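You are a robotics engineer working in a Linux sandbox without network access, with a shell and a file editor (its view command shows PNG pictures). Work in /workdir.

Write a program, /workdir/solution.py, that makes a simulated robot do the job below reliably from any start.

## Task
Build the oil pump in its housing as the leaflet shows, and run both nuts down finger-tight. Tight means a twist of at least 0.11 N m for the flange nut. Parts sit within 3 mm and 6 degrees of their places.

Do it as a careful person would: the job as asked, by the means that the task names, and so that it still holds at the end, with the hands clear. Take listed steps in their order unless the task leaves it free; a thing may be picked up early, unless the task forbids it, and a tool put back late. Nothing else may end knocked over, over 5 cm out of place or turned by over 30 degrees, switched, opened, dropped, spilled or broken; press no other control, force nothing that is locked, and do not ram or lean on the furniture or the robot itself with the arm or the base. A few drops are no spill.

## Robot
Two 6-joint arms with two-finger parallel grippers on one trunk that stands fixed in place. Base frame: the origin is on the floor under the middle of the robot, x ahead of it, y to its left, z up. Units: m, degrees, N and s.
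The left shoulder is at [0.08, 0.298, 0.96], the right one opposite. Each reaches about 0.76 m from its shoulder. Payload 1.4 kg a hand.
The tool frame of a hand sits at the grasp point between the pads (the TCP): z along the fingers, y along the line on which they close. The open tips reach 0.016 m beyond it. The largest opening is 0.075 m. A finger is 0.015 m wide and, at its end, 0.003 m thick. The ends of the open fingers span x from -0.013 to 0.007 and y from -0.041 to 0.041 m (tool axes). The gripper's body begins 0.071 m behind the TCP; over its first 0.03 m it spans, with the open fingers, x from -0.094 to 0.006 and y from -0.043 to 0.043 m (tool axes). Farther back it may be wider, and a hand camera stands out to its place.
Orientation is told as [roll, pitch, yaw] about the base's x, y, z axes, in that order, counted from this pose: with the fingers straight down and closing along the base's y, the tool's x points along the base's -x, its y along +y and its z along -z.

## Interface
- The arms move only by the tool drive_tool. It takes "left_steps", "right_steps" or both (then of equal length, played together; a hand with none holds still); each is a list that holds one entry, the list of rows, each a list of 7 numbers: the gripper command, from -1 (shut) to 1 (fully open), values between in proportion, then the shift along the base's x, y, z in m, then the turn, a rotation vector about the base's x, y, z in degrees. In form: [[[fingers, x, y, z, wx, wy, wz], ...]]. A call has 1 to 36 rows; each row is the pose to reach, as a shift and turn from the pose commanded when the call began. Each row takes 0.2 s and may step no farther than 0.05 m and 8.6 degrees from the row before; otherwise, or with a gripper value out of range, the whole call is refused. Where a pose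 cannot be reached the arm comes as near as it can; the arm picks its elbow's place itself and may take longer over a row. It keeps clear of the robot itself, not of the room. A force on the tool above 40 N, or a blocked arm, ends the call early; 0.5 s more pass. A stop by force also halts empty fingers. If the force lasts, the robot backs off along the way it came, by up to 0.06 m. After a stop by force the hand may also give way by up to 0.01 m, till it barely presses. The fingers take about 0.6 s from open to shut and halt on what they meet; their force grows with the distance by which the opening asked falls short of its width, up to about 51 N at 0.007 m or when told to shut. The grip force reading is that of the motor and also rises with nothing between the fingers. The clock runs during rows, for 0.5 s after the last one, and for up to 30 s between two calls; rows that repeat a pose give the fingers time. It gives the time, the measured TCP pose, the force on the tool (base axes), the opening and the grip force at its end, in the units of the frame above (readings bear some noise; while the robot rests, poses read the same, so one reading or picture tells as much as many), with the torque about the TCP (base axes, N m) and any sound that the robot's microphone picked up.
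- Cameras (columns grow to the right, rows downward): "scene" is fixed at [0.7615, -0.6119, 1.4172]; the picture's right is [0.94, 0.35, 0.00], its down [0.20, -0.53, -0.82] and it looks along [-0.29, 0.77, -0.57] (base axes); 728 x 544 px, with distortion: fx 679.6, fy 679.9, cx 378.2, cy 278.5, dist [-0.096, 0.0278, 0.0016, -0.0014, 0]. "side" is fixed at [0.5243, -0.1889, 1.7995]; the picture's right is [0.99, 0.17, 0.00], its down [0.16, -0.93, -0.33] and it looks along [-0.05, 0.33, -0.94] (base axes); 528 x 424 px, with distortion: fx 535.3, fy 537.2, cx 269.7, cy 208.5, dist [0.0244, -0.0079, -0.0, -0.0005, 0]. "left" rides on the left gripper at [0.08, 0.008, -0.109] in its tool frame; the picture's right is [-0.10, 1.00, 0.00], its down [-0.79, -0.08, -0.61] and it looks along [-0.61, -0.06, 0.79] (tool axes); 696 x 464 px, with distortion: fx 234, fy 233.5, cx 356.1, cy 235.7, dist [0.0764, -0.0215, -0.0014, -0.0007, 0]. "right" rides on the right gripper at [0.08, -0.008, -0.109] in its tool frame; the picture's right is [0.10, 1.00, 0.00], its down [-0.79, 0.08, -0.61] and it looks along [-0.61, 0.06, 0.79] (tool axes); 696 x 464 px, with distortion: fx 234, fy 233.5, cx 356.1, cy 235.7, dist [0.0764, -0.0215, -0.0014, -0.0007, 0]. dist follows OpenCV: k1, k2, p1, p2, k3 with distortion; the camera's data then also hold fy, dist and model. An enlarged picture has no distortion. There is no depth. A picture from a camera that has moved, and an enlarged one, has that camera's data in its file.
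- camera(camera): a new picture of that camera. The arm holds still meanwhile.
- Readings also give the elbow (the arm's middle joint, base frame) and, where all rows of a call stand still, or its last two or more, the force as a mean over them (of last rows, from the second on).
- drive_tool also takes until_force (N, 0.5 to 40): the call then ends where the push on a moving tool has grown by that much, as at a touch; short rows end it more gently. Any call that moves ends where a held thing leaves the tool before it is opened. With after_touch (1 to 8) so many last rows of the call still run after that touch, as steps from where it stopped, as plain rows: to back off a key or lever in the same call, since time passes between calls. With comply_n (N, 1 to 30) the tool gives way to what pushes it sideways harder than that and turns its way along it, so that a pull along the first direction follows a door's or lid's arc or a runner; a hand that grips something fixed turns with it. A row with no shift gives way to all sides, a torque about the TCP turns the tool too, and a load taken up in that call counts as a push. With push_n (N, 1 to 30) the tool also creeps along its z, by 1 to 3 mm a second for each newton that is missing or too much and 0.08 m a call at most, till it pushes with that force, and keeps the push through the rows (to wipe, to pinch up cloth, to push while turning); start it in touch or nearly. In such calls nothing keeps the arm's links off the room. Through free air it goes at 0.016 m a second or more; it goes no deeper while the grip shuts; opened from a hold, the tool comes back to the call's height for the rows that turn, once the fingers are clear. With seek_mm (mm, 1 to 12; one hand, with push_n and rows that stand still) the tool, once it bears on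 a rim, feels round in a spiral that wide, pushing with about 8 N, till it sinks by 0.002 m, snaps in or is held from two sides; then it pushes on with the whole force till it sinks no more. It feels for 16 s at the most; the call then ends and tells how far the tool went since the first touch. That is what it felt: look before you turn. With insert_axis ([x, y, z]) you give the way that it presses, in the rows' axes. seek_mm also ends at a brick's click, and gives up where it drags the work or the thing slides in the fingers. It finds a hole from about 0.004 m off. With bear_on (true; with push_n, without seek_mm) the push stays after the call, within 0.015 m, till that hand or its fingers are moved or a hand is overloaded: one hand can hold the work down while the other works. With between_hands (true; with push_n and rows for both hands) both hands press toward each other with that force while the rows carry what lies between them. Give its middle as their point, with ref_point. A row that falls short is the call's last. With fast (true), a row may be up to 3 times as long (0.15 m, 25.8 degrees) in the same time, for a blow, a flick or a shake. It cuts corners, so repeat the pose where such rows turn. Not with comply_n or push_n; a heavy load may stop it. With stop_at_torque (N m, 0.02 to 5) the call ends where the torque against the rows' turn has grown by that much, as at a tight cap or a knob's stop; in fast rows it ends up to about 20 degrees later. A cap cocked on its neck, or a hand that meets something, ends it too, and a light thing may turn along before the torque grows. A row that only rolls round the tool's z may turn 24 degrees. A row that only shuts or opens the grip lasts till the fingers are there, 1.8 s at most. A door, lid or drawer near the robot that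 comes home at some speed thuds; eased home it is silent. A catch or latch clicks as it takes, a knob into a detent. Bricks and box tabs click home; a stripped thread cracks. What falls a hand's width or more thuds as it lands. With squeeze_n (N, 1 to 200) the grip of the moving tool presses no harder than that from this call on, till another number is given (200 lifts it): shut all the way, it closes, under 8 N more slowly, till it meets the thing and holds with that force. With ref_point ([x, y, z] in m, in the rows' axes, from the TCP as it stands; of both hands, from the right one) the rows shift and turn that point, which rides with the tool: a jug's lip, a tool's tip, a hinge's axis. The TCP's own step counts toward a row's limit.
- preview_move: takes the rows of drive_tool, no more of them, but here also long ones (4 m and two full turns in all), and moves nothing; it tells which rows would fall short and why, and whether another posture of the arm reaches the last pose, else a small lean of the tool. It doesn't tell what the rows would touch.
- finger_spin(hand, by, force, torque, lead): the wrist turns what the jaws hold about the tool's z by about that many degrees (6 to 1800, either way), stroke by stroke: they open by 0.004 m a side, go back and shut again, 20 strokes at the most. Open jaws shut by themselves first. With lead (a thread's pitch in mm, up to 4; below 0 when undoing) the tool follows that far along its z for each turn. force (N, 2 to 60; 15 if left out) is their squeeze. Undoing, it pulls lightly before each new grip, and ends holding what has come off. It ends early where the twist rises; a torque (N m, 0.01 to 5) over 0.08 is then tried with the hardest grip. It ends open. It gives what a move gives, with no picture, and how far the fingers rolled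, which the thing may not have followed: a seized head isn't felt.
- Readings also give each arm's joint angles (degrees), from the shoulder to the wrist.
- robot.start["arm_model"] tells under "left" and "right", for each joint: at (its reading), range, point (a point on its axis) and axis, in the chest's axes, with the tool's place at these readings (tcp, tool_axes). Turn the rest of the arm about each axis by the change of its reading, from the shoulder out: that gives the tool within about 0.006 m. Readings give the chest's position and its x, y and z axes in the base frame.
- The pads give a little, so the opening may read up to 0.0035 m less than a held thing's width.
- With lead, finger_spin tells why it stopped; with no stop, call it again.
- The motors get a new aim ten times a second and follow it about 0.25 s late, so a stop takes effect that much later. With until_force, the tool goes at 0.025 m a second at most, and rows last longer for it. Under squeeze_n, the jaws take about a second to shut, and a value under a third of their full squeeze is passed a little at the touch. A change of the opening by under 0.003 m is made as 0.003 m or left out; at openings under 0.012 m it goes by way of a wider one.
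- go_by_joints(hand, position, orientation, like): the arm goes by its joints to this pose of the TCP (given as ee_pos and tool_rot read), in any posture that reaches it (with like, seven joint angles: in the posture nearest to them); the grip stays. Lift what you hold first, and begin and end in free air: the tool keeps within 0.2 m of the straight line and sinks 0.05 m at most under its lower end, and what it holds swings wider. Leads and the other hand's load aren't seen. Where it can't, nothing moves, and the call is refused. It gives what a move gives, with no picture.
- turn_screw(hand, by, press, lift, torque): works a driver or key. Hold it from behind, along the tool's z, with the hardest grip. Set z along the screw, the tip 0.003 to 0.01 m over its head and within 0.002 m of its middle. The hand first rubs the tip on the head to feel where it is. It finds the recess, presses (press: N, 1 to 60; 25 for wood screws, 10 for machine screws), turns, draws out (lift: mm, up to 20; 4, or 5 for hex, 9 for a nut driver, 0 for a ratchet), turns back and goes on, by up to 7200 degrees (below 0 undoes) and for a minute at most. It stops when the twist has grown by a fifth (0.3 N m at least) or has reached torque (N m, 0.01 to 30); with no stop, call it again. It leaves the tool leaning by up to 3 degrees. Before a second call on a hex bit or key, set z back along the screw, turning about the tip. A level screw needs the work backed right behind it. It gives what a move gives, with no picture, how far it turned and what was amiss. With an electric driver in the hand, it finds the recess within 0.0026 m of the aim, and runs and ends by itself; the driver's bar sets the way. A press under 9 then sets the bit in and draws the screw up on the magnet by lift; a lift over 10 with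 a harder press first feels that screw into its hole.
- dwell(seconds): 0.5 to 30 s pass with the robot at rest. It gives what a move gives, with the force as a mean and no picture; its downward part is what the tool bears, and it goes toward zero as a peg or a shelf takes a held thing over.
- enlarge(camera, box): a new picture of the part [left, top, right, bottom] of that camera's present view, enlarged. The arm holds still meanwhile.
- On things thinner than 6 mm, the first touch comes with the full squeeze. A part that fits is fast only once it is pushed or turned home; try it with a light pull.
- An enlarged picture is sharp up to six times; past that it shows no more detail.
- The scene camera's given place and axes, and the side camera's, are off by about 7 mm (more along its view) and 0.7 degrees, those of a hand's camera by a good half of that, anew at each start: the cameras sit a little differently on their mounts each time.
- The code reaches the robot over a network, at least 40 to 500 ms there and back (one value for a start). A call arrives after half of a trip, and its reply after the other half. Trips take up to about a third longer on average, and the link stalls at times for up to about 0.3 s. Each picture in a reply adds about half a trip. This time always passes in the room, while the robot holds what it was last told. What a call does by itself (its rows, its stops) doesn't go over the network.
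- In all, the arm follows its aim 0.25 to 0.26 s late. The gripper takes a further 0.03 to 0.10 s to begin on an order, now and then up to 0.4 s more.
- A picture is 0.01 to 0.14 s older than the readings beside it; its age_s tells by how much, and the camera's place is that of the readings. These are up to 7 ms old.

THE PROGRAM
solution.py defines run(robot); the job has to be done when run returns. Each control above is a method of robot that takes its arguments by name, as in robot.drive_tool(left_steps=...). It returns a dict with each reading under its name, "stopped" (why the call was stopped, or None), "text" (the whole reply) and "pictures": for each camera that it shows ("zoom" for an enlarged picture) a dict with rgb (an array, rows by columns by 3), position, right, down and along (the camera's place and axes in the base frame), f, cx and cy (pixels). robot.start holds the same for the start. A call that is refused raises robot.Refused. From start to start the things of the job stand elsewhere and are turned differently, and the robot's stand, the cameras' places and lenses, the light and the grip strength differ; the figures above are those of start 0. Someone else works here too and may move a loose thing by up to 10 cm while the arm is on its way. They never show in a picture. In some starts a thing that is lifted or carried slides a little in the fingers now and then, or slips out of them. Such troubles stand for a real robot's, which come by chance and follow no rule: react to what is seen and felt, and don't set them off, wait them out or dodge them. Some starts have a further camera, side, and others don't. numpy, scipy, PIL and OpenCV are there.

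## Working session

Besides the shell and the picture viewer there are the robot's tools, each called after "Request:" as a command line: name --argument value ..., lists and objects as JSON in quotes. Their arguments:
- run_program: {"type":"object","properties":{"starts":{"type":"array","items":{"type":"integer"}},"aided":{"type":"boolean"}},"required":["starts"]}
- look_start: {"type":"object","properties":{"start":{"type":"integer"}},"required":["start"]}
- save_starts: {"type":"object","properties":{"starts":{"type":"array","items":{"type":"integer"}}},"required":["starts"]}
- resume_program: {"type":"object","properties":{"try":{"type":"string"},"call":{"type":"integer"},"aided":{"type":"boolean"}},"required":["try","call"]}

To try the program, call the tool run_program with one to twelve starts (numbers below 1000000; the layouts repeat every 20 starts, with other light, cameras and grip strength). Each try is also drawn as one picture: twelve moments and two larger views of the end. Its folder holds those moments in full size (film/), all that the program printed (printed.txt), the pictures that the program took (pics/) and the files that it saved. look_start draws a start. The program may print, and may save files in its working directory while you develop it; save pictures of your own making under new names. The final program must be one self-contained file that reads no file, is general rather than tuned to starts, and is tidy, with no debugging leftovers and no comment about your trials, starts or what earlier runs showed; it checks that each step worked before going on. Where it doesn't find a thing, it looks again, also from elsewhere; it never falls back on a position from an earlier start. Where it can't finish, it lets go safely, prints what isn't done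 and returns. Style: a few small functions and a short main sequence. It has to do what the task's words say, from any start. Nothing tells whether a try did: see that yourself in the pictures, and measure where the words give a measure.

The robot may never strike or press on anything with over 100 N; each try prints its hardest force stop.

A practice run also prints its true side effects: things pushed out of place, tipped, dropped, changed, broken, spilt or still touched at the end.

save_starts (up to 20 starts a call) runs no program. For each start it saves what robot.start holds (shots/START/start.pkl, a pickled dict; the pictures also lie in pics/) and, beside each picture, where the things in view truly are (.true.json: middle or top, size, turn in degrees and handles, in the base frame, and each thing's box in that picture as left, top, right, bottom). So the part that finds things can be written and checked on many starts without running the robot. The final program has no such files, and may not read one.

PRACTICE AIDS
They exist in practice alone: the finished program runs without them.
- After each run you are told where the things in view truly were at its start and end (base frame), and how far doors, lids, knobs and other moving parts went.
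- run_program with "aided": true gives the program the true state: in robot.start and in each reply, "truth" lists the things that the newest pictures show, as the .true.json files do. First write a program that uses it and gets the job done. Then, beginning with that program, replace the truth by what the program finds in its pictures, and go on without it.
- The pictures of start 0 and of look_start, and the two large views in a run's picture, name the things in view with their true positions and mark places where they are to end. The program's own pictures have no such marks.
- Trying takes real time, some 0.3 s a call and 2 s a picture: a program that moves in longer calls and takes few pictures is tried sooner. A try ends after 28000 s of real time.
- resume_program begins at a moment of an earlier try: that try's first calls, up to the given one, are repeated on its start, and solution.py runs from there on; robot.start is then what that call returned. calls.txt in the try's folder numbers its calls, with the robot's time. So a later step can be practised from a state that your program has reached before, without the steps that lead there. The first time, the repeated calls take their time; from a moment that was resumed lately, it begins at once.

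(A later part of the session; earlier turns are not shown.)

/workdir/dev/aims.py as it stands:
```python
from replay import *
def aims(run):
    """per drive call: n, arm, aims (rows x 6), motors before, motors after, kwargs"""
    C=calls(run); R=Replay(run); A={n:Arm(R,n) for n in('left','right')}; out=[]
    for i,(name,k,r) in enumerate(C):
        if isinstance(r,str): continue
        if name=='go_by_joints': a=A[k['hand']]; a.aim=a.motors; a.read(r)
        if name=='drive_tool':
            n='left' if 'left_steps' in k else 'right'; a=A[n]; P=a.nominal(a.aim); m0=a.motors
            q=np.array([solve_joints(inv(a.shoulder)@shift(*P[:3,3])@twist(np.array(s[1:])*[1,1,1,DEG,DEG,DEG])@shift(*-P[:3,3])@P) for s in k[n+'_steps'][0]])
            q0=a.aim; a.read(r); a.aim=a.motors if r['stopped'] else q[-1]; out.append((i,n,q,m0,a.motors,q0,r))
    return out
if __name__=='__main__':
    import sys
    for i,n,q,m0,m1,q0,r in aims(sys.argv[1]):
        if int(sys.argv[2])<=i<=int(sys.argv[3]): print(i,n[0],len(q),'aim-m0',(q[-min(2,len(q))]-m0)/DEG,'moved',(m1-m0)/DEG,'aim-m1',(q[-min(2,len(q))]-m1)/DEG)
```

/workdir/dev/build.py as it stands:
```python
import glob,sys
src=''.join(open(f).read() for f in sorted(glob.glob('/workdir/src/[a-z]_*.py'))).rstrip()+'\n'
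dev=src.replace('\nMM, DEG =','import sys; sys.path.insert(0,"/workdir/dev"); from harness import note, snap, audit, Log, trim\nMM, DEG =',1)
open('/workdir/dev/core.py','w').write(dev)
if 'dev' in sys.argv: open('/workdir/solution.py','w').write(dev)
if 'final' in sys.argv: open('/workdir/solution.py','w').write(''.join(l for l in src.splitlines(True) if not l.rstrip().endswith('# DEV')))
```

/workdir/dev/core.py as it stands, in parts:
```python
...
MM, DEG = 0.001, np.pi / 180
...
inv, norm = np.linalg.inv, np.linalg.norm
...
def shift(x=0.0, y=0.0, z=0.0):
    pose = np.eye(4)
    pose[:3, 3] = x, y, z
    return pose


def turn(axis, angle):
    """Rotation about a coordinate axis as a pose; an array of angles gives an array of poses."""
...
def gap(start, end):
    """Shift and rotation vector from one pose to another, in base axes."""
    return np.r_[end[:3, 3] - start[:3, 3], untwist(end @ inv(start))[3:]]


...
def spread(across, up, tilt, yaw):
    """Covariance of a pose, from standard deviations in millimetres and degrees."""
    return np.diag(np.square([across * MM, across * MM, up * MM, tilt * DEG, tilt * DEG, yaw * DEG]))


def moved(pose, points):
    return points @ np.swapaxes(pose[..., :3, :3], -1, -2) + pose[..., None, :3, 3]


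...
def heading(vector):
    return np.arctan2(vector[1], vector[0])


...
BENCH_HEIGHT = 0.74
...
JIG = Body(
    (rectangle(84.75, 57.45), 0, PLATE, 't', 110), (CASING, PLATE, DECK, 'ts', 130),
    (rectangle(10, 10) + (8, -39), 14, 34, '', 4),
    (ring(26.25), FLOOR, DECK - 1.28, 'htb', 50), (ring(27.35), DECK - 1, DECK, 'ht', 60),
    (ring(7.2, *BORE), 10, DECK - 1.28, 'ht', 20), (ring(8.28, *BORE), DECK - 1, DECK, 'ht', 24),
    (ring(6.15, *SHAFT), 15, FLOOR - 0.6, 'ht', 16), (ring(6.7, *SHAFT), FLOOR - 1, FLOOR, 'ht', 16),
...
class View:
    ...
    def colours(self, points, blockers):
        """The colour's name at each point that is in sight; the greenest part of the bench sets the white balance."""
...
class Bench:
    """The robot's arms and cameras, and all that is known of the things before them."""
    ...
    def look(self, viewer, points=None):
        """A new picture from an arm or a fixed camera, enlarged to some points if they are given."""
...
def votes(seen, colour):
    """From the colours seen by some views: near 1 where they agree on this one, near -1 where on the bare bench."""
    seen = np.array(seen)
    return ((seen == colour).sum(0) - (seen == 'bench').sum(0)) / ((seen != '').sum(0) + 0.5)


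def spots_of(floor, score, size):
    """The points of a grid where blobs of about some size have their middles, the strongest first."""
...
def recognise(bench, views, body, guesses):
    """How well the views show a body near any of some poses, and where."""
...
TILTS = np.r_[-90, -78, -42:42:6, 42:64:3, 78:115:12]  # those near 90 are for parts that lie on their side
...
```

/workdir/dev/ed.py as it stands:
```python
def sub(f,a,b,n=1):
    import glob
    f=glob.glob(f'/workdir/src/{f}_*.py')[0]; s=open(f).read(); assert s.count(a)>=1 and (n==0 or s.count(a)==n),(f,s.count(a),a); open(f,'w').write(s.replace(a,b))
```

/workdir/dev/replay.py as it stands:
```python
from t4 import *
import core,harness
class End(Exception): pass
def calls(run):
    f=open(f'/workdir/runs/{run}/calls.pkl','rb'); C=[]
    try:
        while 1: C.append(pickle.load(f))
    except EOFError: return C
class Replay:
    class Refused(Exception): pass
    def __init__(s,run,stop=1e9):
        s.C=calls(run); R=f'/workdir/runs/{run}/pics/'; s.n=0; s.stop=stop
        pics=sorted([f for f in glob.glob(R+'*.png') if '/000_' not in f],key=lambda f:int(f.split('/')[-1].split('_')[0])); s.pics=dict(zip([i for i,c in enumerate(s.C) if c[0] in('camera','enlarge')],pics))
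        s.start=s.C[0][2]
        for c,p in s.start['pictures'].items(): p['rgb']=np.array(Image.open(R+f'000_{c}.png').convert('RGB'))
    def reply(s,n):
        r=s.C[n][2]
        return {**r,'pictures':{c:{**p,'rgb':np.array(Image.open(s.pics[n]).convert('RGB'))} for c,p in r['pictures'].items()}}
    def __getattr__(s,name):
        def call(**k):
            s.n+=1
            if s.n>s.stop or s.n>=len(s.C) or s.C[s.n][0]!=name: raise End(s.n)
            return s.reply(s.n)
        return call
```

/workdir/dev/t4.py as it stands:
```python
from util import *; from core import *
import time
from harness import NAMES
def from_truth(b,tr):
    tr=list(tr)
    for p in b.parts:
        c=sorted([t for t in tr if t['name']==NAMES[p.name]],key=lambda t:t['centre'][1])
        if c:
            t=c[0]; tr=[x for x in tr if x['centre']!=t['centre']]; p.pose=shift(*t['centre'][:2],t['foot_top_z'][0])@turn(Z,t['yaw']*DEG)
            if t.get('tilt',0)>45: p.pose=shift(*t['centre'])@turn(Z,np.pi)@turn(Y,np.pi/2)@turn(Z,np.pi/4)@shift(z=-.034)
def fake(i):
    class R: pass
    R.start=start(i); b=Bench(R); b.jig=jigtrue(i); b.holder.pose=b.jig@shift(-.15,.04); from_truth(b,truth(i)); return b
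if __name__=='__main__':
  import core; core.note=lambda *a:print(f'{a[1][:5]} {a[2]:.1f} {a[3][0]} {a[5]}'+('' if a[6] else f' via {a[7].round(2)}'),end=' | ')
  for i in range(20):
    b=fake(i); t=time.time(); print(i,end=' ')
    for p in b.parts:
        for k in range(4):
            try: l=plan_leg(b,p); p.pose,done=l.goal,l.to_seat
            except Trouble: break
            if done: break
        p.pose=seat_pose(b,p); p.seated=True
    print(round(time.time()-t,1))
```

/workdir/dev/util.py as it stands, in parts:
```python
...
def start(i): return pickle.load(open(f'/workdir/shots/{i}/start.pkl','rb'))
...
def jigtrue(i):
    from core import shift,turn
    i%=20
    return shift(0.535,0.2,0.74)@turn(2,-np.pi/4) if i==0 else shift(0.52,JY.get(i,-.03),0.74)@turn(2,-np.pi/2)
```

```bash
cd /workdir/dev; cat > /tmp/e.py <<'E'
from ed import sub
sub('h',"""    leaning[:, X, 3], leaning[:, Z, 3] = 4.6 * MM - tips[..., X].max(1), -tips[..., Z].min(1)
""","""    leaning[:, X, 3] = np.where(TILTS > 0, 4.6 * MM - tips[..., X].max(1), -3.8 * MM - tips[..., X].min(1))
    leaning[:, Z, 3] = -tips[..., Z].min(1)
""")
sub('g','''def find_jig(bench):''','''def jig_at(bench, viewer, view, spot):
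    """The jig's pose, if it is at a spot and an enlarged picture tells clearly which way round it stands."""
    _, rough = recognise(bench, [view], JIG, shift(*spot) @ turn(Z, np.arange(0, 360, 9) * DEG))
    close = bench.look(viewer, moved(rough, JIG.skin * 1.3))
    ways = [recognise(bench, [close], JIG, [rough @ turn(Z, yaw)]) for yaw in (0, np.pi)]
    (worse, _), (better, pose) = sorted(ways, key=lambda way: way[0])
    if better > max(0.7, worse + 0.07):
        return shift(*pose[:2, 3], BENCH_HEIGHT) @ turn(Z, heading(pose[:, X]))
    return None


def find_jig(bench):''')
sub('g','''            views = [bench.look(viewer)]
            for spot in spots_of(floor, votes([views[0].colours(floor, ())], 'navy'), 0.045)[:3]:
                quality, pose = recognise(bench, views, JIG, shift(*spot) @ turn(Z, np.arange(0, 360, 9) * DEG))
                if quality > 0.65:
                    bench.jig = shift(*pose[:2, 3], BENCH_HEIGHT) @ turn(Z, heading(pose[:, X]))
                    return True
''','''            view = bench.look(viewer)
            for spot in spots_of(floor, votes([view.colours(floor, ())], 'navy'), 0.045)[:3]:
                bench.jig = jig_at(bench, viewer, view, spot)
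                if bench.jig is not None:
                    return True
''')
E
PYTHONPATH=.:$PYTHONPATH python /tmp/e.py; python build.py; n=$(grep TROUBLE ../runs/029_start619/log.txt | sed 's/^\[//; s/ .*//'); ./lg 029_start619 $((n-30)) $((n+25)); ls ../runs/029_start619/snap | awk -F_ -v n=$n '$1>n-25 && $1<n+10'
```

```text
[567 1132] lag 0.5216
[568 1132] bearing left 0.7371 [-0.09  0.18 -0.05 -0.04  0.09  0.06]
[568 1132] refit first nut [0.93] [ 0.    0.01 -0.01 -0.02  0.05 -0.24]
[569 1134] lag 0.6101
[570 1136] lag 0.7635
[571 1138] lag 0.6491
[572 1140] lag 0.5092
[573 1142] lag 0.3937
[574 1143] lag 0.2476
[575 1145] lag 0.4678
[576 1147] lag 0.1552
[578 1157] stroke 58.0766 120.1456 0.0143 0.0118
[580 1164] lag 0.9643
[581 1164] bearing left 0.7319 [ 0.15  0.05 -0.05 -0.    0.06  0.02]
[581 1164] refit first nut [0.91] [ 0.01 -0.    0.02  0.01  0.02  2.7 ]
[582 1166] lag 0.6244
[584 1176] stroke 57.6797 122.6756 0.1984 0.0118
[586 1183] lag 0.9542
[587 1183] bearing left 0.7095 [-0.23 -0.39  0.54 -0.02  0.09 -0.01]
[587 1183] refit first nut [0.89] [ 0.    0.   -0.    0.03  0.02 -0.54]
[588 1186] lag 0.1377
[590 1195] stroke 57.2513 119.6577 0.2042 0.0118
[592 1202] lag 0.2621
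[593 1202] bearing left 0.7335 [-0.07  0.29 -0.21  0.01  0.12  0.02]
[593 1202] refit first nut [0.94] [-0.    0.01 -0.01 -0.02 -0.02  0.56]
[594 1204] lag 0.4222
[595 1206] lag 1.7635
[596 1208] TROUBLE the grip missed the first nut
[598 1213] lag 0.3048
[599 1219] lag 0.9021
[599 1219] travel left 0.84 [ 0.15 -0.55 -6.73 -0.49  0.69  0.11]
[604 1221] bearing left 0.7132 [ 0.73 -1.35 -1.03 -0.36 -0.13 -0.1 ]
[604 1221] bearing right 0.6779 [ 0.85  1.8  -0.71  0.33 -0.04  0.1 ]
[604 1221] strokes 9.0859 0 120 0 30
[606 1233] lag 1.0989
[606 1233] travel left 0.87 [ 0.68 -3.34 -0.43  0.25 -0.39 -0.14]
[607 1233] bearing left 0.7197 [-0.08 -1.48  0.08 -0.06  0.05 -0.17]
[607 1233] refit first nut [0.93] [-0.01 -0.02  0.04  0.02 -0.05  0.49]
[608 1236] lag 0.2251
[609 1239] lag 0.1766
[610 1240] lag 1.3213
[611 1240] bearing left 0.7184 [ 0.3  -0.72 -0.19 -0.    0.04 -0.04]
[611 1240] refit first nut [0.96] [ 0.01 -0.   -0.02 -0.01  0.06 -0.4 ]
[612 1243] lag 1.2358
[613 1245] lag 1.012
[614 1247] lag 0.247
[616 1256] stroke 56.8517 120.9042 0.3803 0.0118
[618 1263] lag 0.4721
[619 1263] bearing left 0.7266 [-0.74  0.66 -1.55  0.04  0.11  0.06]
[619 1263] refit first nut [0.94] [-0.03  0.02 -0.   -0.02  0.01  0.18]
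[620 1266] lag 0.4127
0581_refit_first_nut.jpg
0587_refit_first_nut.jpg
0593_refit_first_nut.jpg
0604_survey.jpg
```

```bash
cd /workdir/dev; python aims.py 029_start619 586 597; python - <<'E'
from aims import *
for i,n,q,m0,m1,q0,r in aims('029_start619'):
    if i in(594,595,596): print(i,m1/DEG,r['left_gripper_width'],r['left_ee_pos'])
for i,n,q,m0,m1,q0,r in aims('027_start534'):
    if i in(67,74,367,371,699,700,701): print(i,m1/DEG,(m1-m0)/DEG,r[n+'_gripper_width'],r[n+'_ee_pos'])
E
```

```text
586 l 20 aim-m0 [-10.57   2.52  -3.28   2.46  55.08 123.95] moved [-10.15   1.25  -2.7    1.83  53.99 123.2 ] aim-m1 [-0.42  1.27 -0.58  0.63  1.1   0.75]
588 l 4 aim-m0 [ 0.11 -0.19 -0.46  1.18  0.95 -1.15] moved [ 0.04  0.02  0.    0.39  0.11 -0.6 ] aim-m1 [ 0.07 -0.21 -0.46  0.78  0.83 -0.55]
589 l 3 aim-m0 [-0.18 -0.19 -0.46  0.28  0.37 -0.16] moved [-0.04 -0.    0.01 -0.08 -0.11  0.1 ] aim-m1 [-0.14 -0.18 -0.48  0.36  0.48 -0.26]
590 l 19 aim-m0 [  10.6     0.53    0.83   -1.06  -55.   -123.54] moved [  10.14   -0.67    1.68   -1.74  -54.09 -122.69] aim-m1 [ 0.46  1.2  -0.86  0.68 -0.91 -0.85]
591 l 3 aim-m0 [ 0.19 -0.19 -0.46  0.32 -0.31 -0.16] moved [-0.04  0.   -0.   -0.   -0.01  0.  ] aim-m1 [ 0.24 -0.19 -0.46  0.33 -0.3  -0.16]
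592 l 20 aim-m0 [-10.53   1.71  -2.07   1.87  55.2  123.97] moved [-10.12   0.01  -1.     1.25  54.2  123.19] aim-m1 [-0.41  1.69 -1.08  0.62  1.    0.78]
594 l 4 aim-m0 [ 0.12 -0.14  1.15 -1.13  1.11  1.36] moved [ 0.02  0.02  1.16 -0.86  0.1   0.71] aim-m1 [ 0.1  -0.16 -0.01 -0.27  1.01  0.65]
595 l 4 aim-m0 [ 0.1  -0.14 -1.67  1.1   1.04 -0.71] moved [ 0.02 -0.05 -2.21  1.47  0.11 -0.01] aim-m1 [ 0.08 -0.09  0.55 -0.37  0.93 -0.7 ]
596 l 3 aim-m0 [-0.16 -0.14 -0.4   0.15  0.4  -0.26] moved [-0.06 -0.01 -0.13  0.07  0.01  0.  ] aim-m1 [-0.1  -0.13 -0.27  0.07  0.39 -0.26]
597 l 3 aim-m0 [-0.12 -0.14 -0.4   0.15  0.4  -0.26] moved [-0.01  0.02 -0.05  0.03 -0.01  0.01] aim-m1 [-0.1  -0.16 -0.35  0.12  0.41 -0.27]
594 [-34.82  59.74 -37.93 -38.81  24.2   64.8 ] 0.0277 [0.5302, 0.0117, 0.8208]
595 [-34.8   59.69 -40.15 -37.34  24.3   64.79] 0.0277 [0.534, 0.0097, 0.8317]
596 [-34.86  59.68 -40.27 -37.26  24.31  64.79] 0.0 [0.534, 0.0091, 0.8324]
67 [ 18.31  66.61 -36.7  -64.81   9.4   12.1 ] [ 0.02  0.01  1.71 -0.89  0.1   0.2 ] 0.064 [0.63, -0.0924, 0.7735]
74 [ 18.26  68.72 -37.6  -68.21   9.89  11.9 ] [-0.03  0.04 -2.43  0.76 -0.21  0.  ] 0.064 [0.6396, -0.0881, 0.7636]
367 [-24.78  78.07 -52.52 -70.91   4.21   5.8 ] [ 0.02  1.3  -1.06  0.03  0.    0.  ] 0.0247 [0.6674, 0.0282, 0.7632]
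371 [-24.8   77.91 -52.38 -70.19   4.1    5.6 ] [-0.02 -0.01  1.39 -0.51 -0.1   0.  ] 0.0247 [0.6648, 0.0289, 0.7622]
699 [ 18.98  58.72 -37.16 -32.67  27.19  61.5 ] [-0.03  0.01 -0.03  0.07  0.09 -0.01] 0.0281 [0.5392, -0.0912, 0.8237]
700 [ 18.96  58.91 -37.52 -32.33  27.28  61.51] [-0.02  0.19 -0.36  0.34  0.09  0.01] 0.0281 [0.5391, -0.0912, 0.8237]
701 [ 18.98  58.87 -37.53 -32.12  27.4   61.4 ] [ 0.03 -0.04 -0.01  0.21  0.11 -0.1 ] 0.0 [0.5381, -0.0909, 0.8241]
```

```bash
cd /workdir/dev; cat > /tmp/e.py <<'E'
from ed import sub
sub('d',"""        tolerance = np.sqrt(np.diag(spread(across, up, tilt, tilt)))
        for count in range(16):
            miss = gap(self.tool @ point, goal)
            if abs(miss / tolerance).max() < 1 + (count / 10) ** 3 or count > 1 and norm(miss[:3]) > 8 * MM:
""","""        tolerance, far_off = np.sqrt(np.diag(spread(across, up, tilt, tilt))), 0
        for count in range(16):
            miss = gap(self.tool @ point, goal)
            far_off = far_off + 1 if norm(miss[:3]) > 8 * MM else 0
            if abs(miss / tolerance).max() < 1 + (count / 10) ** 3 or far_off == 3:
""")
E
PYTHONPATH=.:$PYTHONPATH python /tmp/e.py; python build.py dev; ls ../shots | wc -l; cat > /tmp/fj.py <<'E'
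from t4 import *
import core,os,sys
core.snap=lambda *a:0
L=[]
core.note=lambda *a:L.append(a[2] if a[0]=='recognise' else a[1][:2])
for i in sorted(int(x) for x in os.listdir('/workdir/shots') if x.isdigit()):
    class R: pass
    R.start=start(i); R.camera=lambda camera:R.start; R.enlarge=lambda camera,box:dict(pictures=dict(zoom=R.start['pictures'][camera]))
    out=[]
    for cams in (slice(0,1),slice(1,2)):
        b=Bench(R); b.cameras=b.cameras[cams]; L.clear()
        for a in b.arms: a.follow=lambda *a:1/0
        try: find_jig(b); g=gap(jigtrue(i),b.jig); out.append('ok' if abs(g[5])<0.04 else f'WRONG {g} {L}')
        except ZeroDivisionError: out.append(f'none {L}')
    if out!=['ok','ok']: print(i,out)
E
time PYTHONPATH=.:$PYTHONPATH python /tmp/fj.py | cut -c1-220
```

```text
40
23 ['none [[0.14], [0.67], [0.67], [0.57]]', 'ok']
27 ['none [[0.2, 0.2], [0.45], [0.44], [0.42], [0.81], [0.79], [0.72]]', 'ok']
39 ['ok', 'none [[0.2, 0.11], [0.69], [0.7], [0.63], [0.46], [0.46], [0.44]]']
real	1m49.097s
user	2m11.210s
sys	0m6.655s
```

Request:
run_program --starts '[614,634,620,622,624,625,627,628,630,635,638,636]'

```text
start 614: the program ran to its end; ended at 4711 s after 3475 calls; force stops 0; side effects: none; picture: runs/030_start614/film.png
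truly, at the start (base frame, m): outer rotor middle [0.642, -0.073, 0.75], turned -111.0 degrees; inner rotor middle [0.474, 0.153, 0.753], turned -89.0 degrees; relief plunger middle [0.564, 0.196, 0.75], turned -156.0 degrees; relief spring middle [0.671, 0.027, 0.751], turned 116.0 degrees; pump cover middle [0.416, 0.043, 0.752], turned 76.0 degrees; flange nut middle [0.526, -0.233, 0.745], turned 8.0 degrees; flange nut middle [0.405, -0.3, 0.745], turned -98.0 degrees
truly, at the end (base frame, m): outer rotor middle [0.52, -0.03, 0.774], turned -121.0 degrees; inner rotor middle [0.336, -0.345, 0.753], turned 27.0 degrees; relief plunger middle [0.564, 0.196, 0.75], turned -156.0 degrees; relief spring middle [0.671, 0.027, 0.751], turned 116.0 degrees; pump cover middle [0.416, 0.043, 0.752], turned 76.0 degrees; flange nut middle [0.526, -0.233, 0.745], turned 8.0 degrees; flange nut middle [0.405, -0.3, 0.745], turned -98.0 degrees; panel cover middle [0.49, -0.47, 0.768], turned -90.0 degrees; pump relay middle [0.63, -0.496, 0.764], turned -90.0 degrees; horn relay middle [0.63, -0.548, 0.764], turned -90.0 degrees; fan relay middle [0.63, -0.444, 0.764], turned -90.0 degrees; fan relay middle [0.63, -0.392, 0.764], turned -90.0 degrees
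Setback: the inner rotor does not go in
Setback: the inner rotor does not go in
Setback: the inner rotor is not to be seen
Setback: the inner rotor is not to be seen
Setback: the inner rotor does not go in
Setback: the inner rotor does not go in
Setback: the inner rotor does not go in
Setback: the inner rotor does not go in
Not done: fit the inner rotor, fit the plunger, fit the spring, fit the cover, fit the first nut, fit the second nut, tighten the first nut, tighten the second nut.

start 634: the program ran to its end; ended at 1567 s after 772 calls; force stops 0; side effects: none; picture: runs/030_start634/film.png
truly, at the start (base frame, m): outer rotor middle [0.642, -0.073, 0.75], turned -111.0 degrees; inner rotor middle [0.474, 0.153, 0.753], turned -89.0 degrees; relief plunger middle [0.564, 0.196, 0.75], turned -156.0 degrees; relief spring middle [0.671, 0.027, 0.751], turned 116.0 degrees; pump cover middle [0.416, 0.043, 0.752], turned 76.0 degrees; flange nut middle [0.526, -0.233, 0.745], turned 8.0 degrees; flange nut middle [0.405, -0.3, 0.745], turned -98.0 degrees; panel cover middle [0.49, -0.47, 0.768], turned -90.0 degrees
truly, at the end (base frame, m): inner rotor middle [0.52, -0.034, 0.79], turned 0.0 degrees; pump cover middle [0.519, -0.031, 0.796], turned -90.0 degrees; flange nut middle [0.503, 0.017, 0.796], turned 61.0 degrees; flange nut middle [0.537, -0.077, 0.796], turned -80.0 degrees; panel cover middle [0.49, -0.47, 0.768], turned -90.0 degrees; pump relay middle [0.63, -0.496, 0.764], turned -90.0 degrees; horn relay middle [0.63, -0.548, 0.764], turned -90.0 degrees; fan relay middle [0.63, -0.444, 0.764], turned -90.0 degrees; fan relay middle [0.63, -0.392, 0.764], turned -90.0 degrees
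The pump is built and both nuts are tight.

start 620: the program ran to its end; ended at 1312 s after 697 calls; force stops 0; side effects: none; picture: runs/030_start620/film.png
truly, at the start (base frame, m): outer rotor middle [0.551, 0.341, 0.75], turned 132.0 degrees; inner rotor middle [0.457, 0.005, 0.774], turned -114.0 degrees; relief plunger middle [0.368, 0.198, 0.75], turned 29.0 degrees; relief spring middle [0.385, 0.444, 0.751], turned -139.0 degrees; pump cover middle [0.679, 0.012, 0.752], turned 45.0 degrees; flange nut middle [0.62, 0.153, 0.745], turned -19.0 degrees; flange nut middle [0.529, 0.1, 0.745], turned -14.0 degrees
truly, at the end (base frame, m): inner rotor middle [0.532, 0.203, 0.79], turned -45.0 degrees; pump cover middle [0.53, 0.206, 0.796], turned -45.0 degrees; flange nut middle [0.485, 0.226, 0.796], turned 5.0 degrees; flange nut middle [0.576, 0.184, 0.796], turned -52.0 degrees
The pump is built and both nuts are tight.

start 622: the program ran to its end; ended at 1401 s after 743 calls; force stops 0; side effects: none; picture: runs/030_start622/film.png
truly, at the start (base frame, m): outer rotor middle [0.466, 0.297, 0.75], turned -8.0 degrees; inner rotor middle [0.667, -0.155, 0.774], turned -99.0 degrees; relief plunger middle [0.349, 0.234, 0.75], turned -141.0 degrees; relief spring middle [0.422, 0.015, 0.751], turned -177.0 degrees; pump cover middle [0.486, -0.189, 0.752], turned -45.0 degrees; flange nut middle [0.432, -0.092, 0.745], turned -58.0 degrees; flange nut middle [0.672, -0.068, 0.745], turned -92.0 degrees; panel cover middle [0.49, -0.47, 0.768], turned -90.0 degrees; fan relay middle [0.63, -0.444, 0.764], turned -90.0 degrees; pump relay middle [0.63, -0.496, 0.764], turned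 -90.0 degrees; fan relay middle [0.63, -0.392, 0.764], turned -90.0 degrees; horn relay middle [0.63, -0.548, 0.764], turned -90.0 degrees
truly, at the end (base frame, m): inner rotor middle [0.52, -0.034, 0.79], turned -91.0 degrees; pump cover middle [0.52, -0.03, 0.796], turned -90.0 degrees; flange nut middle [0.537, -0.077, 0.796], turned -91.0 degrees; flange nut middle [0.503, 0.017, 0.796], turned -86.0 degrees; panel cover middle [0.49, -0.47, 0.768], turned -90.0 degrees; pump relay middle [0.63, -0.496, 0.764], turned -90.0 degrees; fan relay middle [0.63, -0.444, 0.764], turned -90.0 degrees; horn relay middle [0.63, -0.548, 0.764], turned -90.0 degrees; fan relay middle [0.63, -0.392, 0.764], turned -90.0 degrees
The pump is built and both nuts are tight.

start 624: the program ran to its end; ended at 1651 s after 767 calls; force stops 0; side effects: none; picture: runs/030_start624/film.png
truly, at the start (base frame, m): outer rotor middle [0.57, 0.186, 0.75], turned -2.0 degrees; inner rotor middle [0.531, -0.208, 0.782], turned 28.0 degrees; relief plunger middle [0.517, 0.078, 0.75], turned 1.0 degrees; relief spring middle [0.661, 0.057, 0.751], turned 6.0 degrees; pump cover middle [0.439, -0.014, 0.752], turned -31.0 degrees; flange nut middle [0.569, -0.339, 0.745], turned 43.0 degrees; flange nut middle [0.618, -0.21, 0.745], turned -73.0 degrees; panel cover middle [0.49, -0.57, 0.768], turned -90.0 degrees; fan relay middle [0.63, -0.492, 0.764], turned -90.0 degrees; fan relay middle [0.63, -0.544, 0.764], turned -90.0 degrees; pump relay middle [0.63, -0.596, 0.764], turned -90.0 degrees
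truly, at the end (base frame, m): inner rotor middle [0.52, -0.134, 0.79], turned -1.0 degrees; pump cover middle [0.519, -0.13, 0.796], turned -90.0 degrees; flange nut middle [0.503, -0.083, 0.796], turned 41.0 degrees; flange nut middle [0.537, -0.177, 0.796], turned -92.0 degrees; panel cover middle [0.49, -0.57, 0.768], turned -90.0 degrees; fan relay middle [0.63, -0.492, 0.764], turned -90.0 degrees; fan relay middle [0.63, -0.544, 0.764], turned -90.0 degrees; pump relay middle [0.63, -0.596, 0.764], turned -90.0 degrees; horn relay middle [0.63, -0.648, 0.764], turned -90.0 degrees
The pump is built and both nuts are tight.

start 625: the program ran to its end; ended at 1737 s after 777 calls; force stops 0; side effects: none; picture: runs/030_start625/film.png
truly, at the start (base frame, m): outer rotor middle [0.326, -0.222, 0.75], turned -73.0 degrees; inner rotor middle [0.508, -0.147, 0.774], turned 68.0 degrees; relief plunger middle [0.32, 0.2, 0.75], turned 140.0 degrees; relief spring middle [0.337, 0.16, 0.751], turned -63.0 degrees; pump cover middle [0.595, -0.183, 0.752], turned -96.0 degrees; flange nut middle [0.476, -0.224, 0.745], turned -100.0 degrees; flange nut middle [0.427, -0.206, 0.745], turned -17.0 degrees; panel cover middle [0.49, -0.47, 0.768], turned -90.0 degrees
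truly, at the end (base frame, m): inner rotor middle [0.52, -0.034, 0.79], turned 90.0 degrees; pump cover middle [0.52, -0.03, 0.796], turned -90.0 degrees; flange nut middle [0.503, 0.017, 0.796], turned -61.0 degrees; flange nut middle [0.537, -0.077, 0.796], turned -13.0 degrees; panel cover middle [0.49, -0.47, 0.768], turned -90.0 degrees; pump relay middle [0.63, -0.496, 0.764], turned -90.0 degrees; fan relay middle [0.63, -0.444, 0.764], turned -90.0 degrees; horn relay middle [0.63, -0.548, 0.764], turned -90.0 degrees; fan relay middle [0.63, -0.392, 0.764], turned -90.0 degrees
The pump is built and both nuts are tight.

start 627: the program ran to its end; ended at 1420 s after 705 calls; force stops 0; side effects: none; picture: runs/030_start627/film.png
truly, at the start (base frame, m): outer rotor middle [0.465, 0.148, 0.75], turned 137.0 degrees; inner rotor middle [0.411, 0.329, 0.774], turned -112.0 degrees; relief plunger middle [0.406, 0.261, 0.75], turned 122.0 degrees; relief spring middle [0.567, 0.286, 0.751], turned 136.0 degrees; pump cover middle [0.471, -0.137, 0.752], turned -109.0 degrees; flange nut middle [0.623, -0.198, 0.745], turned -93.0 degrees; flange nut middle [0.578, -0.194, 0.745], turned 106.0 degrees; panel cover middle [0.49, -0.42, 0.768], turned -90.0 degrees; pump relay middle [0.63, -0.446, 0.764], turned -90.0 degrees; horn relay middle [0.63, -0.498, 0.764], turned -90.0 degrees; fan relay middle [0.63, -0.394, 0.764], turned -90.0 degrees
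truly, at the end (base frame, m): inner rotor middle [0.52, 0.016, 0.79], turned -179.0 degrees; pump cover middle [0.519, 0.019, 0.796], turned -90.0 degrees; flange nut middle [0.503, 0.067, 0.796], turned -62.0 degrees; flange nut middle [0.537, -0.027, 0.796], turned 114.0 degrees; panel cover middle [0.49, -0.42, 0.768], turned -90.0 degrees; horn relay middle [0.63, -0.498, 0.764], turned -90.0 degrees; pump relay middle [0.63, -0.446, 0.764], turned -90.0 degrees; fan relay middle [0.63, -0.394, 0.764], turned -90.0 degrees; fan relay middle [0.63, -0.342, 0.764], turned -90.0 degrees
The pump is built and both nuts are tight.

start 628: the program ran to its end; ended at 1504 s after 837 calls; force stops 0; side effects: none; picture: runs/030_start628/film.png
truly, at the start (base frame, m): outer rotor middle [0.358, 0.14, 0.75], turned -106.0 degrees; inner rotor middle [0.669, -0.093, 0.774], turned -99.0 degrees; relief plunger middle [0.502, 0.146, 0.75], turned 104.0 degrees; relief spring middle [0.602, 0.023, 0.751], turned -113.0 degrees; pump cover middle [0.348, 0.024, 0.752], turned -50.0 degrees; flange nut middle [0.642, -0.156, 0.745], turned 82.0 degrees; flange nut middle [0.453, -0.034, 0.745], turned -122.0 degrees; panel cover middle [0.49, -0.47, 0.768], turned -90.0 degrees; fan relay middle [0.63, -0.444, 0.764], turned -90.0 degrees; fan relay middle [0.63, -0.392, 0.764], turned -90.0 degrees; pump relay middle [0.63, -0.496, 0.764], turned -90.0 degrees; horn relay middle [0.63, -0.548, 0.764], turned -90.0 degrees
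truly, at the end (base frame, m): inner rotor middle [0.52, -0.034, 0.79], turned -92.0 degrees; pump cover middle [0.519, -0.03, 0.796], turned -90.0 degrees; flange nut middle [0.537, -0.077, 0.796], turned 100.0 degrees; flange nut middle [0.503, 0.017, 0.796], turned -172.0 degrees; panel cover middle [0.49, -0.47, 0.768], turned -90.0 degrees; pump relay middle [0.63, -0.496, 0.764], turned -90.0 degrees; fan relay middle [0.63, -0.444, 0.764], turned -90.0 degrees; horn relay middle [0.63, -0.548, 0.764], turned -90.0 degrees; fan relay middle [0.63, -0.392, 0.764], turned -90.0 degrees
Setback: the cover is not where it was
The pump is built and both nuts are tight.

start 630: the program ran to its end; ended at 1498 s after 740 calls; force stops 0; side effects: none; picture: runs/030_start630/film.png
truly, at the start (base frame, m): outer rotor middle [0.425, 0.131, 0.75], turned 42.0 degrees; inner rotor middle [0.349, -0.191, 0.774], turned -150.0 degrees; relief plunger middle [0.432, -0.232, 0.75], turned 155.0 degrees; relief spring middle [0.555, 0.11, 0.751], turned -142.0 degrees; pump cover middle [0.618, -0.259, 0.752], turned 84.0 degrees; flange nut middle [0.485, 0.031, 0.745], turned -112.0 degrees; flange nut middle [0.385, -0.298, 0.745], turned 1.0 degrees; panel cover middle [0.49, -0.57, 0.768], turned -90.0 degrees
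truly, at the end (base frame, m): inner rotor middle [0.52, -0.134, 0.79], turned -180.0 degrees; pump cover middle [0.52, -0.131, 0.796], turned -90.0 degrees; flange nut middle [0.503, -0.083, 0.796], turned -139.0 degrees; flange nut middle [0.537, -0.177, 0.796], turned -38.0 degrees; panel cover middle [0.49, -0.57, 0.768], turned -90.0 degrees; fan relay middle [0.63, -0.492, 0.764], turned -90.0 degrees; fan relay middle [0.63, -0.544, 0.764], turned -90.0 degrees; pump relay middle [0.63, -0.596, 0.764], turned -90.0 degrees; horn relay middle [0.63, -0.648, 0.764], turned -90.0 degrees
Setback: something has been moved
The pump is built and both nuts are tight.

start 635: the program ran to its end; ended at 1511 s after 807 calls; force stops 0; side effects: none; picture: runs/030_start635/film.png
truly, at the start (base frame, m): outer rotor middle [0.479, 0.214, 0.75], turned 144.0 degrees; inner rotor middle [0.467, -0.198, 0.774], turned 2.0 degrees; relief plunger middle [0.446, -0.15, 0.75], turned 145.0 degrees; relief spring middle [0.441, 0.063, 0.751], turned -171.0 degrees; pump cover middle [0.635, -0.137, 0.752], turned 155.0 degrees; flange nut middle [0.609, -0.263, 0.745], turned -156.0 degrees; flange nut middle [0.423, -0.099, 0.745], turned 116.0 degrees; panel cover middle [0.49, -0.47, 0.768], turned -90.0 degrees; pump relay middle [0.63, -0.496, 0.764], turned -90.0 degrees; fan relay middle [0.63, -0.444, 0.764], turned -90.0 degrees; horn relay middle [0.63, -0.548, 0.764], turned -90.0 degrees; fan relay middle [0.63, -0.392, 0.764], turned -90.0 degrees
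truly, at the end (base frame, m): outer rotor middle [0.52, -0.03, 0.774], turned 126.0 degrees; inner rotor middle [0.52, -0.033, 0.79], turned 2.0 degrees; relief plunger middle [0.54, 0.009, 0.76], turned 170.0 degrees; relief spring middle [0.54, 0.01, 0.781], turned -180.0 degrees; pump cover middle [0.52, -0.03, 0.796], turned -91.0 degrees; flange nut middle [0.503, 0.017, 0.796], turned -122.0 degrees; flange nut middle [0.537, -0.077, 0.796], turned 107.0 degrees; panel cover middle [0.49, -0.47, 0.768], turned -90.0 degrees; pump relay middle [0.63, -0.496, 0.764], turned -90.0 degrees; fan relay middle [0.63, -0.444, 0.764], turned -90.0 degrees; horn relay middle [0.63, -0.548, 0.764], turned -90.0 degrees; fan relay middle [0.63, -0.392, 0.764], turned -90.0 degrees
Setback: something has been moved
The pump is built and both nuts are tight.

start 638: the program ran to its end; ended at 1558 s after 834 calls; force stops 0; side effects: none; picture: runs/030_start638/film.png
truly, at the start (base frame, m): outer rotor middle [0.628, 0.018, 0.75], turned 119.0 degrees; inner rotor middle [0.387, 0.196, 0.774], turned -36.0 degrees; relief plunger middle [0.449, 0.116, 0.75], turned -53.0 degrees; relief spring middle [0.455, -0.005, 0.751], turned 22.0 degrees; pump cover middle [0.46, -0.186, 0.752], turned 106.0 degrees; flange nut middle [0.443, 0.065, 0.745], turned 76.0 degrees; flange nut middle [0.406, 0.096, 0.745], turned 159.0 degrees
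truly, at the end (base frame, m): inner rotor middle [0.52, -0.034, 0.79], turned -91.0 degrees; pump cover middle [0.519, -0.031, 0.796], turned -90.0 degrees; flange nut middle [0.503, 0.017, 0.796], turned 43.0 degrees; flange nut middle [0.537, -0.077, 0.796], turned 104.0 degrees; panel cover middle [0.49, -0.47, 0.768], turned -90.0 degrees; pump relay middle [0.63, -0.496, 0.764], turned -90.0 degrees; fan relay middle [0.63, -0.444, 0.764], turned -90.0 degrees; horn relay middle [0.63, -0.548, 0.764], turned -90.0 degrees; fan relay middle [0.63, -0.392, 0.764], turned -90.0 degrees
The pump is built and both nuts are tight.

start 636: the program ran to its end; ended at 1384 s after 702 calls; force stops 0; side effects: none; picture: runs/030_start636/film.png
truly, at the start (base frame, m): outer rotor middle [0.343, 0.042, 0.75], turned -83.0 degrees; inner rotor middle [0.466, 0.104, 0.774], turned 95.0 degrees; relief plunger middle [0.539, 0.214, 0.75], turned 86.0 degrees; relief spring middle [0.389, -0.095, 0.751], turned -44.0 degrees; pump cover middle [0.556, -0.23, 0.752], turned -74.0 degrees; flange nut middle [0.384, -0.135, 0.745], turned 53.0 degrees; flange nut middle [0.377, -0.299, 0.745], turned 33.0 degrees
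truly, at the end (base frame, m): inner rotor middle [0.52, -0.084, 0.79], turned 88.0 degrees; pump cover middle [0.52, -0.08, 0.796], turned -90.0 degrees; flange nut middle [0.537, -0.127, 0.796], turned 44.0 degrees; flange nut middle [0.503, -0.033, 0.796], turned 59.0 degrees; panel cover middle [0.49, -0.52, 0.768], turned -90.0 degrees; fan relay middle [0.63, -0.494, 0.764], turned -90.0 degrees; pump relay middle [0.63, -0.546, 0.764], turned -90.0 degrees; fan relay middle [0.63, -0.442, 0.764], turned -90.0 degrees; horn relay middle [0.63, -0.598, 0.764], turned -90.0 degrees
The pump is built and both nuts are tight.
```

```bash
cd /workdir/dev; head -6 ../runs/030_start614/log.txt; grep -E "bearing" ../runs/030_start614/log.txt | head -12 | cut -c1-100; grep -E "plan|mesh|TROUBLE|DONE" ../runs/030_start614/log.txt | cut -c1-120 | head -30
```

```text
[1 0] spots [0.1, 0.09]
[1 0] recognise 107 [0.71] [[525.0, -27.0, 740.0]]
[2 0] recognise 107 [0.72] [[526.0, -28.0, 740.0]]
[2 0] recognise 107 [0.63] [[526.0, -28.0, 740.0]]
[2 0] DONE find the housing
[4 5] lag 0.4357
[12 20] bearing left 0.7276 [ -5.65 -11.94   3.71  -1.85  -0.2   -0.6 ]
[14 27] bearing left 0.7071 [-0.71  0.14  3.33 -0.16  0.31  0.03]
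[16 34] bearing left 0.7042 [-1.58 -0.78 -1.99 -0.08  0.01 -0.1 ]
[18 39] bearing left 0.7125 [ 1.16  0.89 -0.1   0.31 -0.46  0.18]
[21 50] bearing left 0.6874 [-0.45  2.52  0.59  0.25  0.01  0.18]
[28 68] bearing right 0.6763 [-22.15 -25.55 -29.08  -3.78   4.49   0.62]
[30 76] bearing right 0.6696 [-3.09 -5.7  11.68  0.46  0.13 -0.32]
[32 80] bearing right 0.6901 [-0.86  0.62 -2.16 -0.36  0.41  0.08]
[34 84] bearing right 0.6451 [-0.72 -2.21  2.04 -0.01 -0.37 -0.28]
[37 96] bearing right 0.6942 [ 1.96 -0.68 -0.55 -0.07  0.03 -0.22]
[41 107] bearing side 0.6846 [ 0.56  0.34 -1.66  0.02 -0.63  0.13]
[42 107] bearing scene 0.6542 [-10.13 -13.16  -6.97  -0.61   0.37   0.16]
[2 0] DONE find the housing
[21 50] DONE calibrate the left arm
[37 96] DONE calibrate the right arm
[102 177] plan outer rotor 3.1884 right 0 42 True [ 0.53 -0.03  0.78]
[224 351] DONE fit the outer rotor
[230 358] plan inner rotor inf left 0 -90 True [ 0.53 -0.02  0.76]
[230 358] plan inner rotor 88.9965 left 126 -78 False [ 0.42 -0.18  0.75]
[303 454] plan inner rotor 6.82 right 312 60 True [ 0.53 -0.02  0.76]
[325 491] mesh -0.2104
[747 1066] TROUBLE the inner rotor does not go in
[811 1144] plan inner rotor 8.7659 right 312 60 True [ 0.53 -0.02  0.76]
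[811 1144] plan inner rotor 8.7659 right 312 60 True [ 0.53 -0.02  0.76]
[837 1188] mesh 0.8362
[1207 1690] TROUBLE the inner rotor does not go in
[1298 1792] TROUBLE the inner rotor is not to be seen
[1375 1856] TROUBLE the inner rotor is not to be seen
[1428 1899] plan inner rotor 10.6432 right 312 60 True [ 0.53 -0.02  0.76]
[1428 1899] plan inner rotor 10.6432 right 312 60 True [ 0.53 -0.02  0.76]
[1452 1941] mesh -0.0693
[1896 2544] TROUBLE the inner rotor does not go in
[1962 2626] plan inner rotor 12.5956 right 312 60 True [ 0.53 -0.02  0.76]
[1962 2626] plan inner rotor 12.5956 right 312 60 True [ 0.53 -0.02  0.76]
[1982 2661] mesh 3.0399
[2406 3238] TROUBLE the inner rotor does not go in
[2474 3320] plan inner rotor 14.9107 right 312 60 True [ 0.53 -0.02  0.76]
[2474 3320] plan inner rotor 14.9107 right 312 60 True [ 0.53 -0.02  0.76]
[2495 3357] mesh 2.7194
[2959 3990] TROUBLE the inner rotor does not go in
[3025 4070] plan inner rotor 17.0552 right 306 60 True [ 0.53 -0.02  0.76]
[3025 4070] plan inner rotor 17.0552 right 306 60 True [ 0.53 -0.02  0.76]
```

```bash
cd /workdir/dev; for r in ../runs/030_*; do echo $r $(grep "recognise 107" $r/log.txt | awk '{print $5}' | tr '\n' ' '); done
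```

```text
../runs/030_start614 [0.71] [0.72] [0.63]
../runs/030_start620 [0.75] [0.81] [0.69]
../runs/030_start622 [0.81] [0.83] [0.66]
../runs/030_start624 [0.78] [0.8] [0.66]
../runs/030_start625 [0.84] [0.82] [0.62]
../runs/030_start627 [0.87] [0.82] [0.68]
../runs/030_start628 [0.87] [0.86] [0.7]
../runs/030_start630 [0.82] [0.84] [0.65]
../runs/030_start634 [0.81] [0.69] [0.52] [0.47] [0.26] [0.27] [0.83] [0.52] [0.42] [0.35] [0.2] [0.17] [0.81] [0.68] [0.52] [0.46] [0.26] [0.28] [0.33] [0.12] [0.15] [0.5] [0.42] [0.37] [0.83] [0.9] [0.68]
../runs/030_start635 [0.92] [0.94] [0.72]
../runs/030_start636 [0.79] [0.68] [0.5] [0.81] [0.47] [0.36] [0.79] [0.69] [0.51] [0.43] [0.21] [0.24] [0.8] [0.47] [0.36] [0.85] [0.78] [0.7]
../runs/030_start638 [0.84] [0.77] [0.6]
```

```bash
cd /workdir/runs/030_start614; ls snap | head -4; ls pics | head -8; python - <<'E'
import cv2,glob,numpy as np
a=cv2.imread(sorted(glob.glob('snap/0002*'))[0]); b=cv2.imread(sorted(glob.glob('pics/*zoom*.png'),key=lambda f:int(f.split('/')[1].split('_')[0]))[0])
cv2.imwrite('/workdir/view/flip614.png',np.hstack([a,cv2.resize(b,(696,464))]))
E
```

```text
0001_recognise_107.jpg
0002_recognise_107.jpg
0048_recognise_38.jpg
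0050_recognise_28.jpg
000_left.json
000_left.png
000_right.json
000_right.png
000_scene.json
000_scene.png
000_side.json
000_side.png
```

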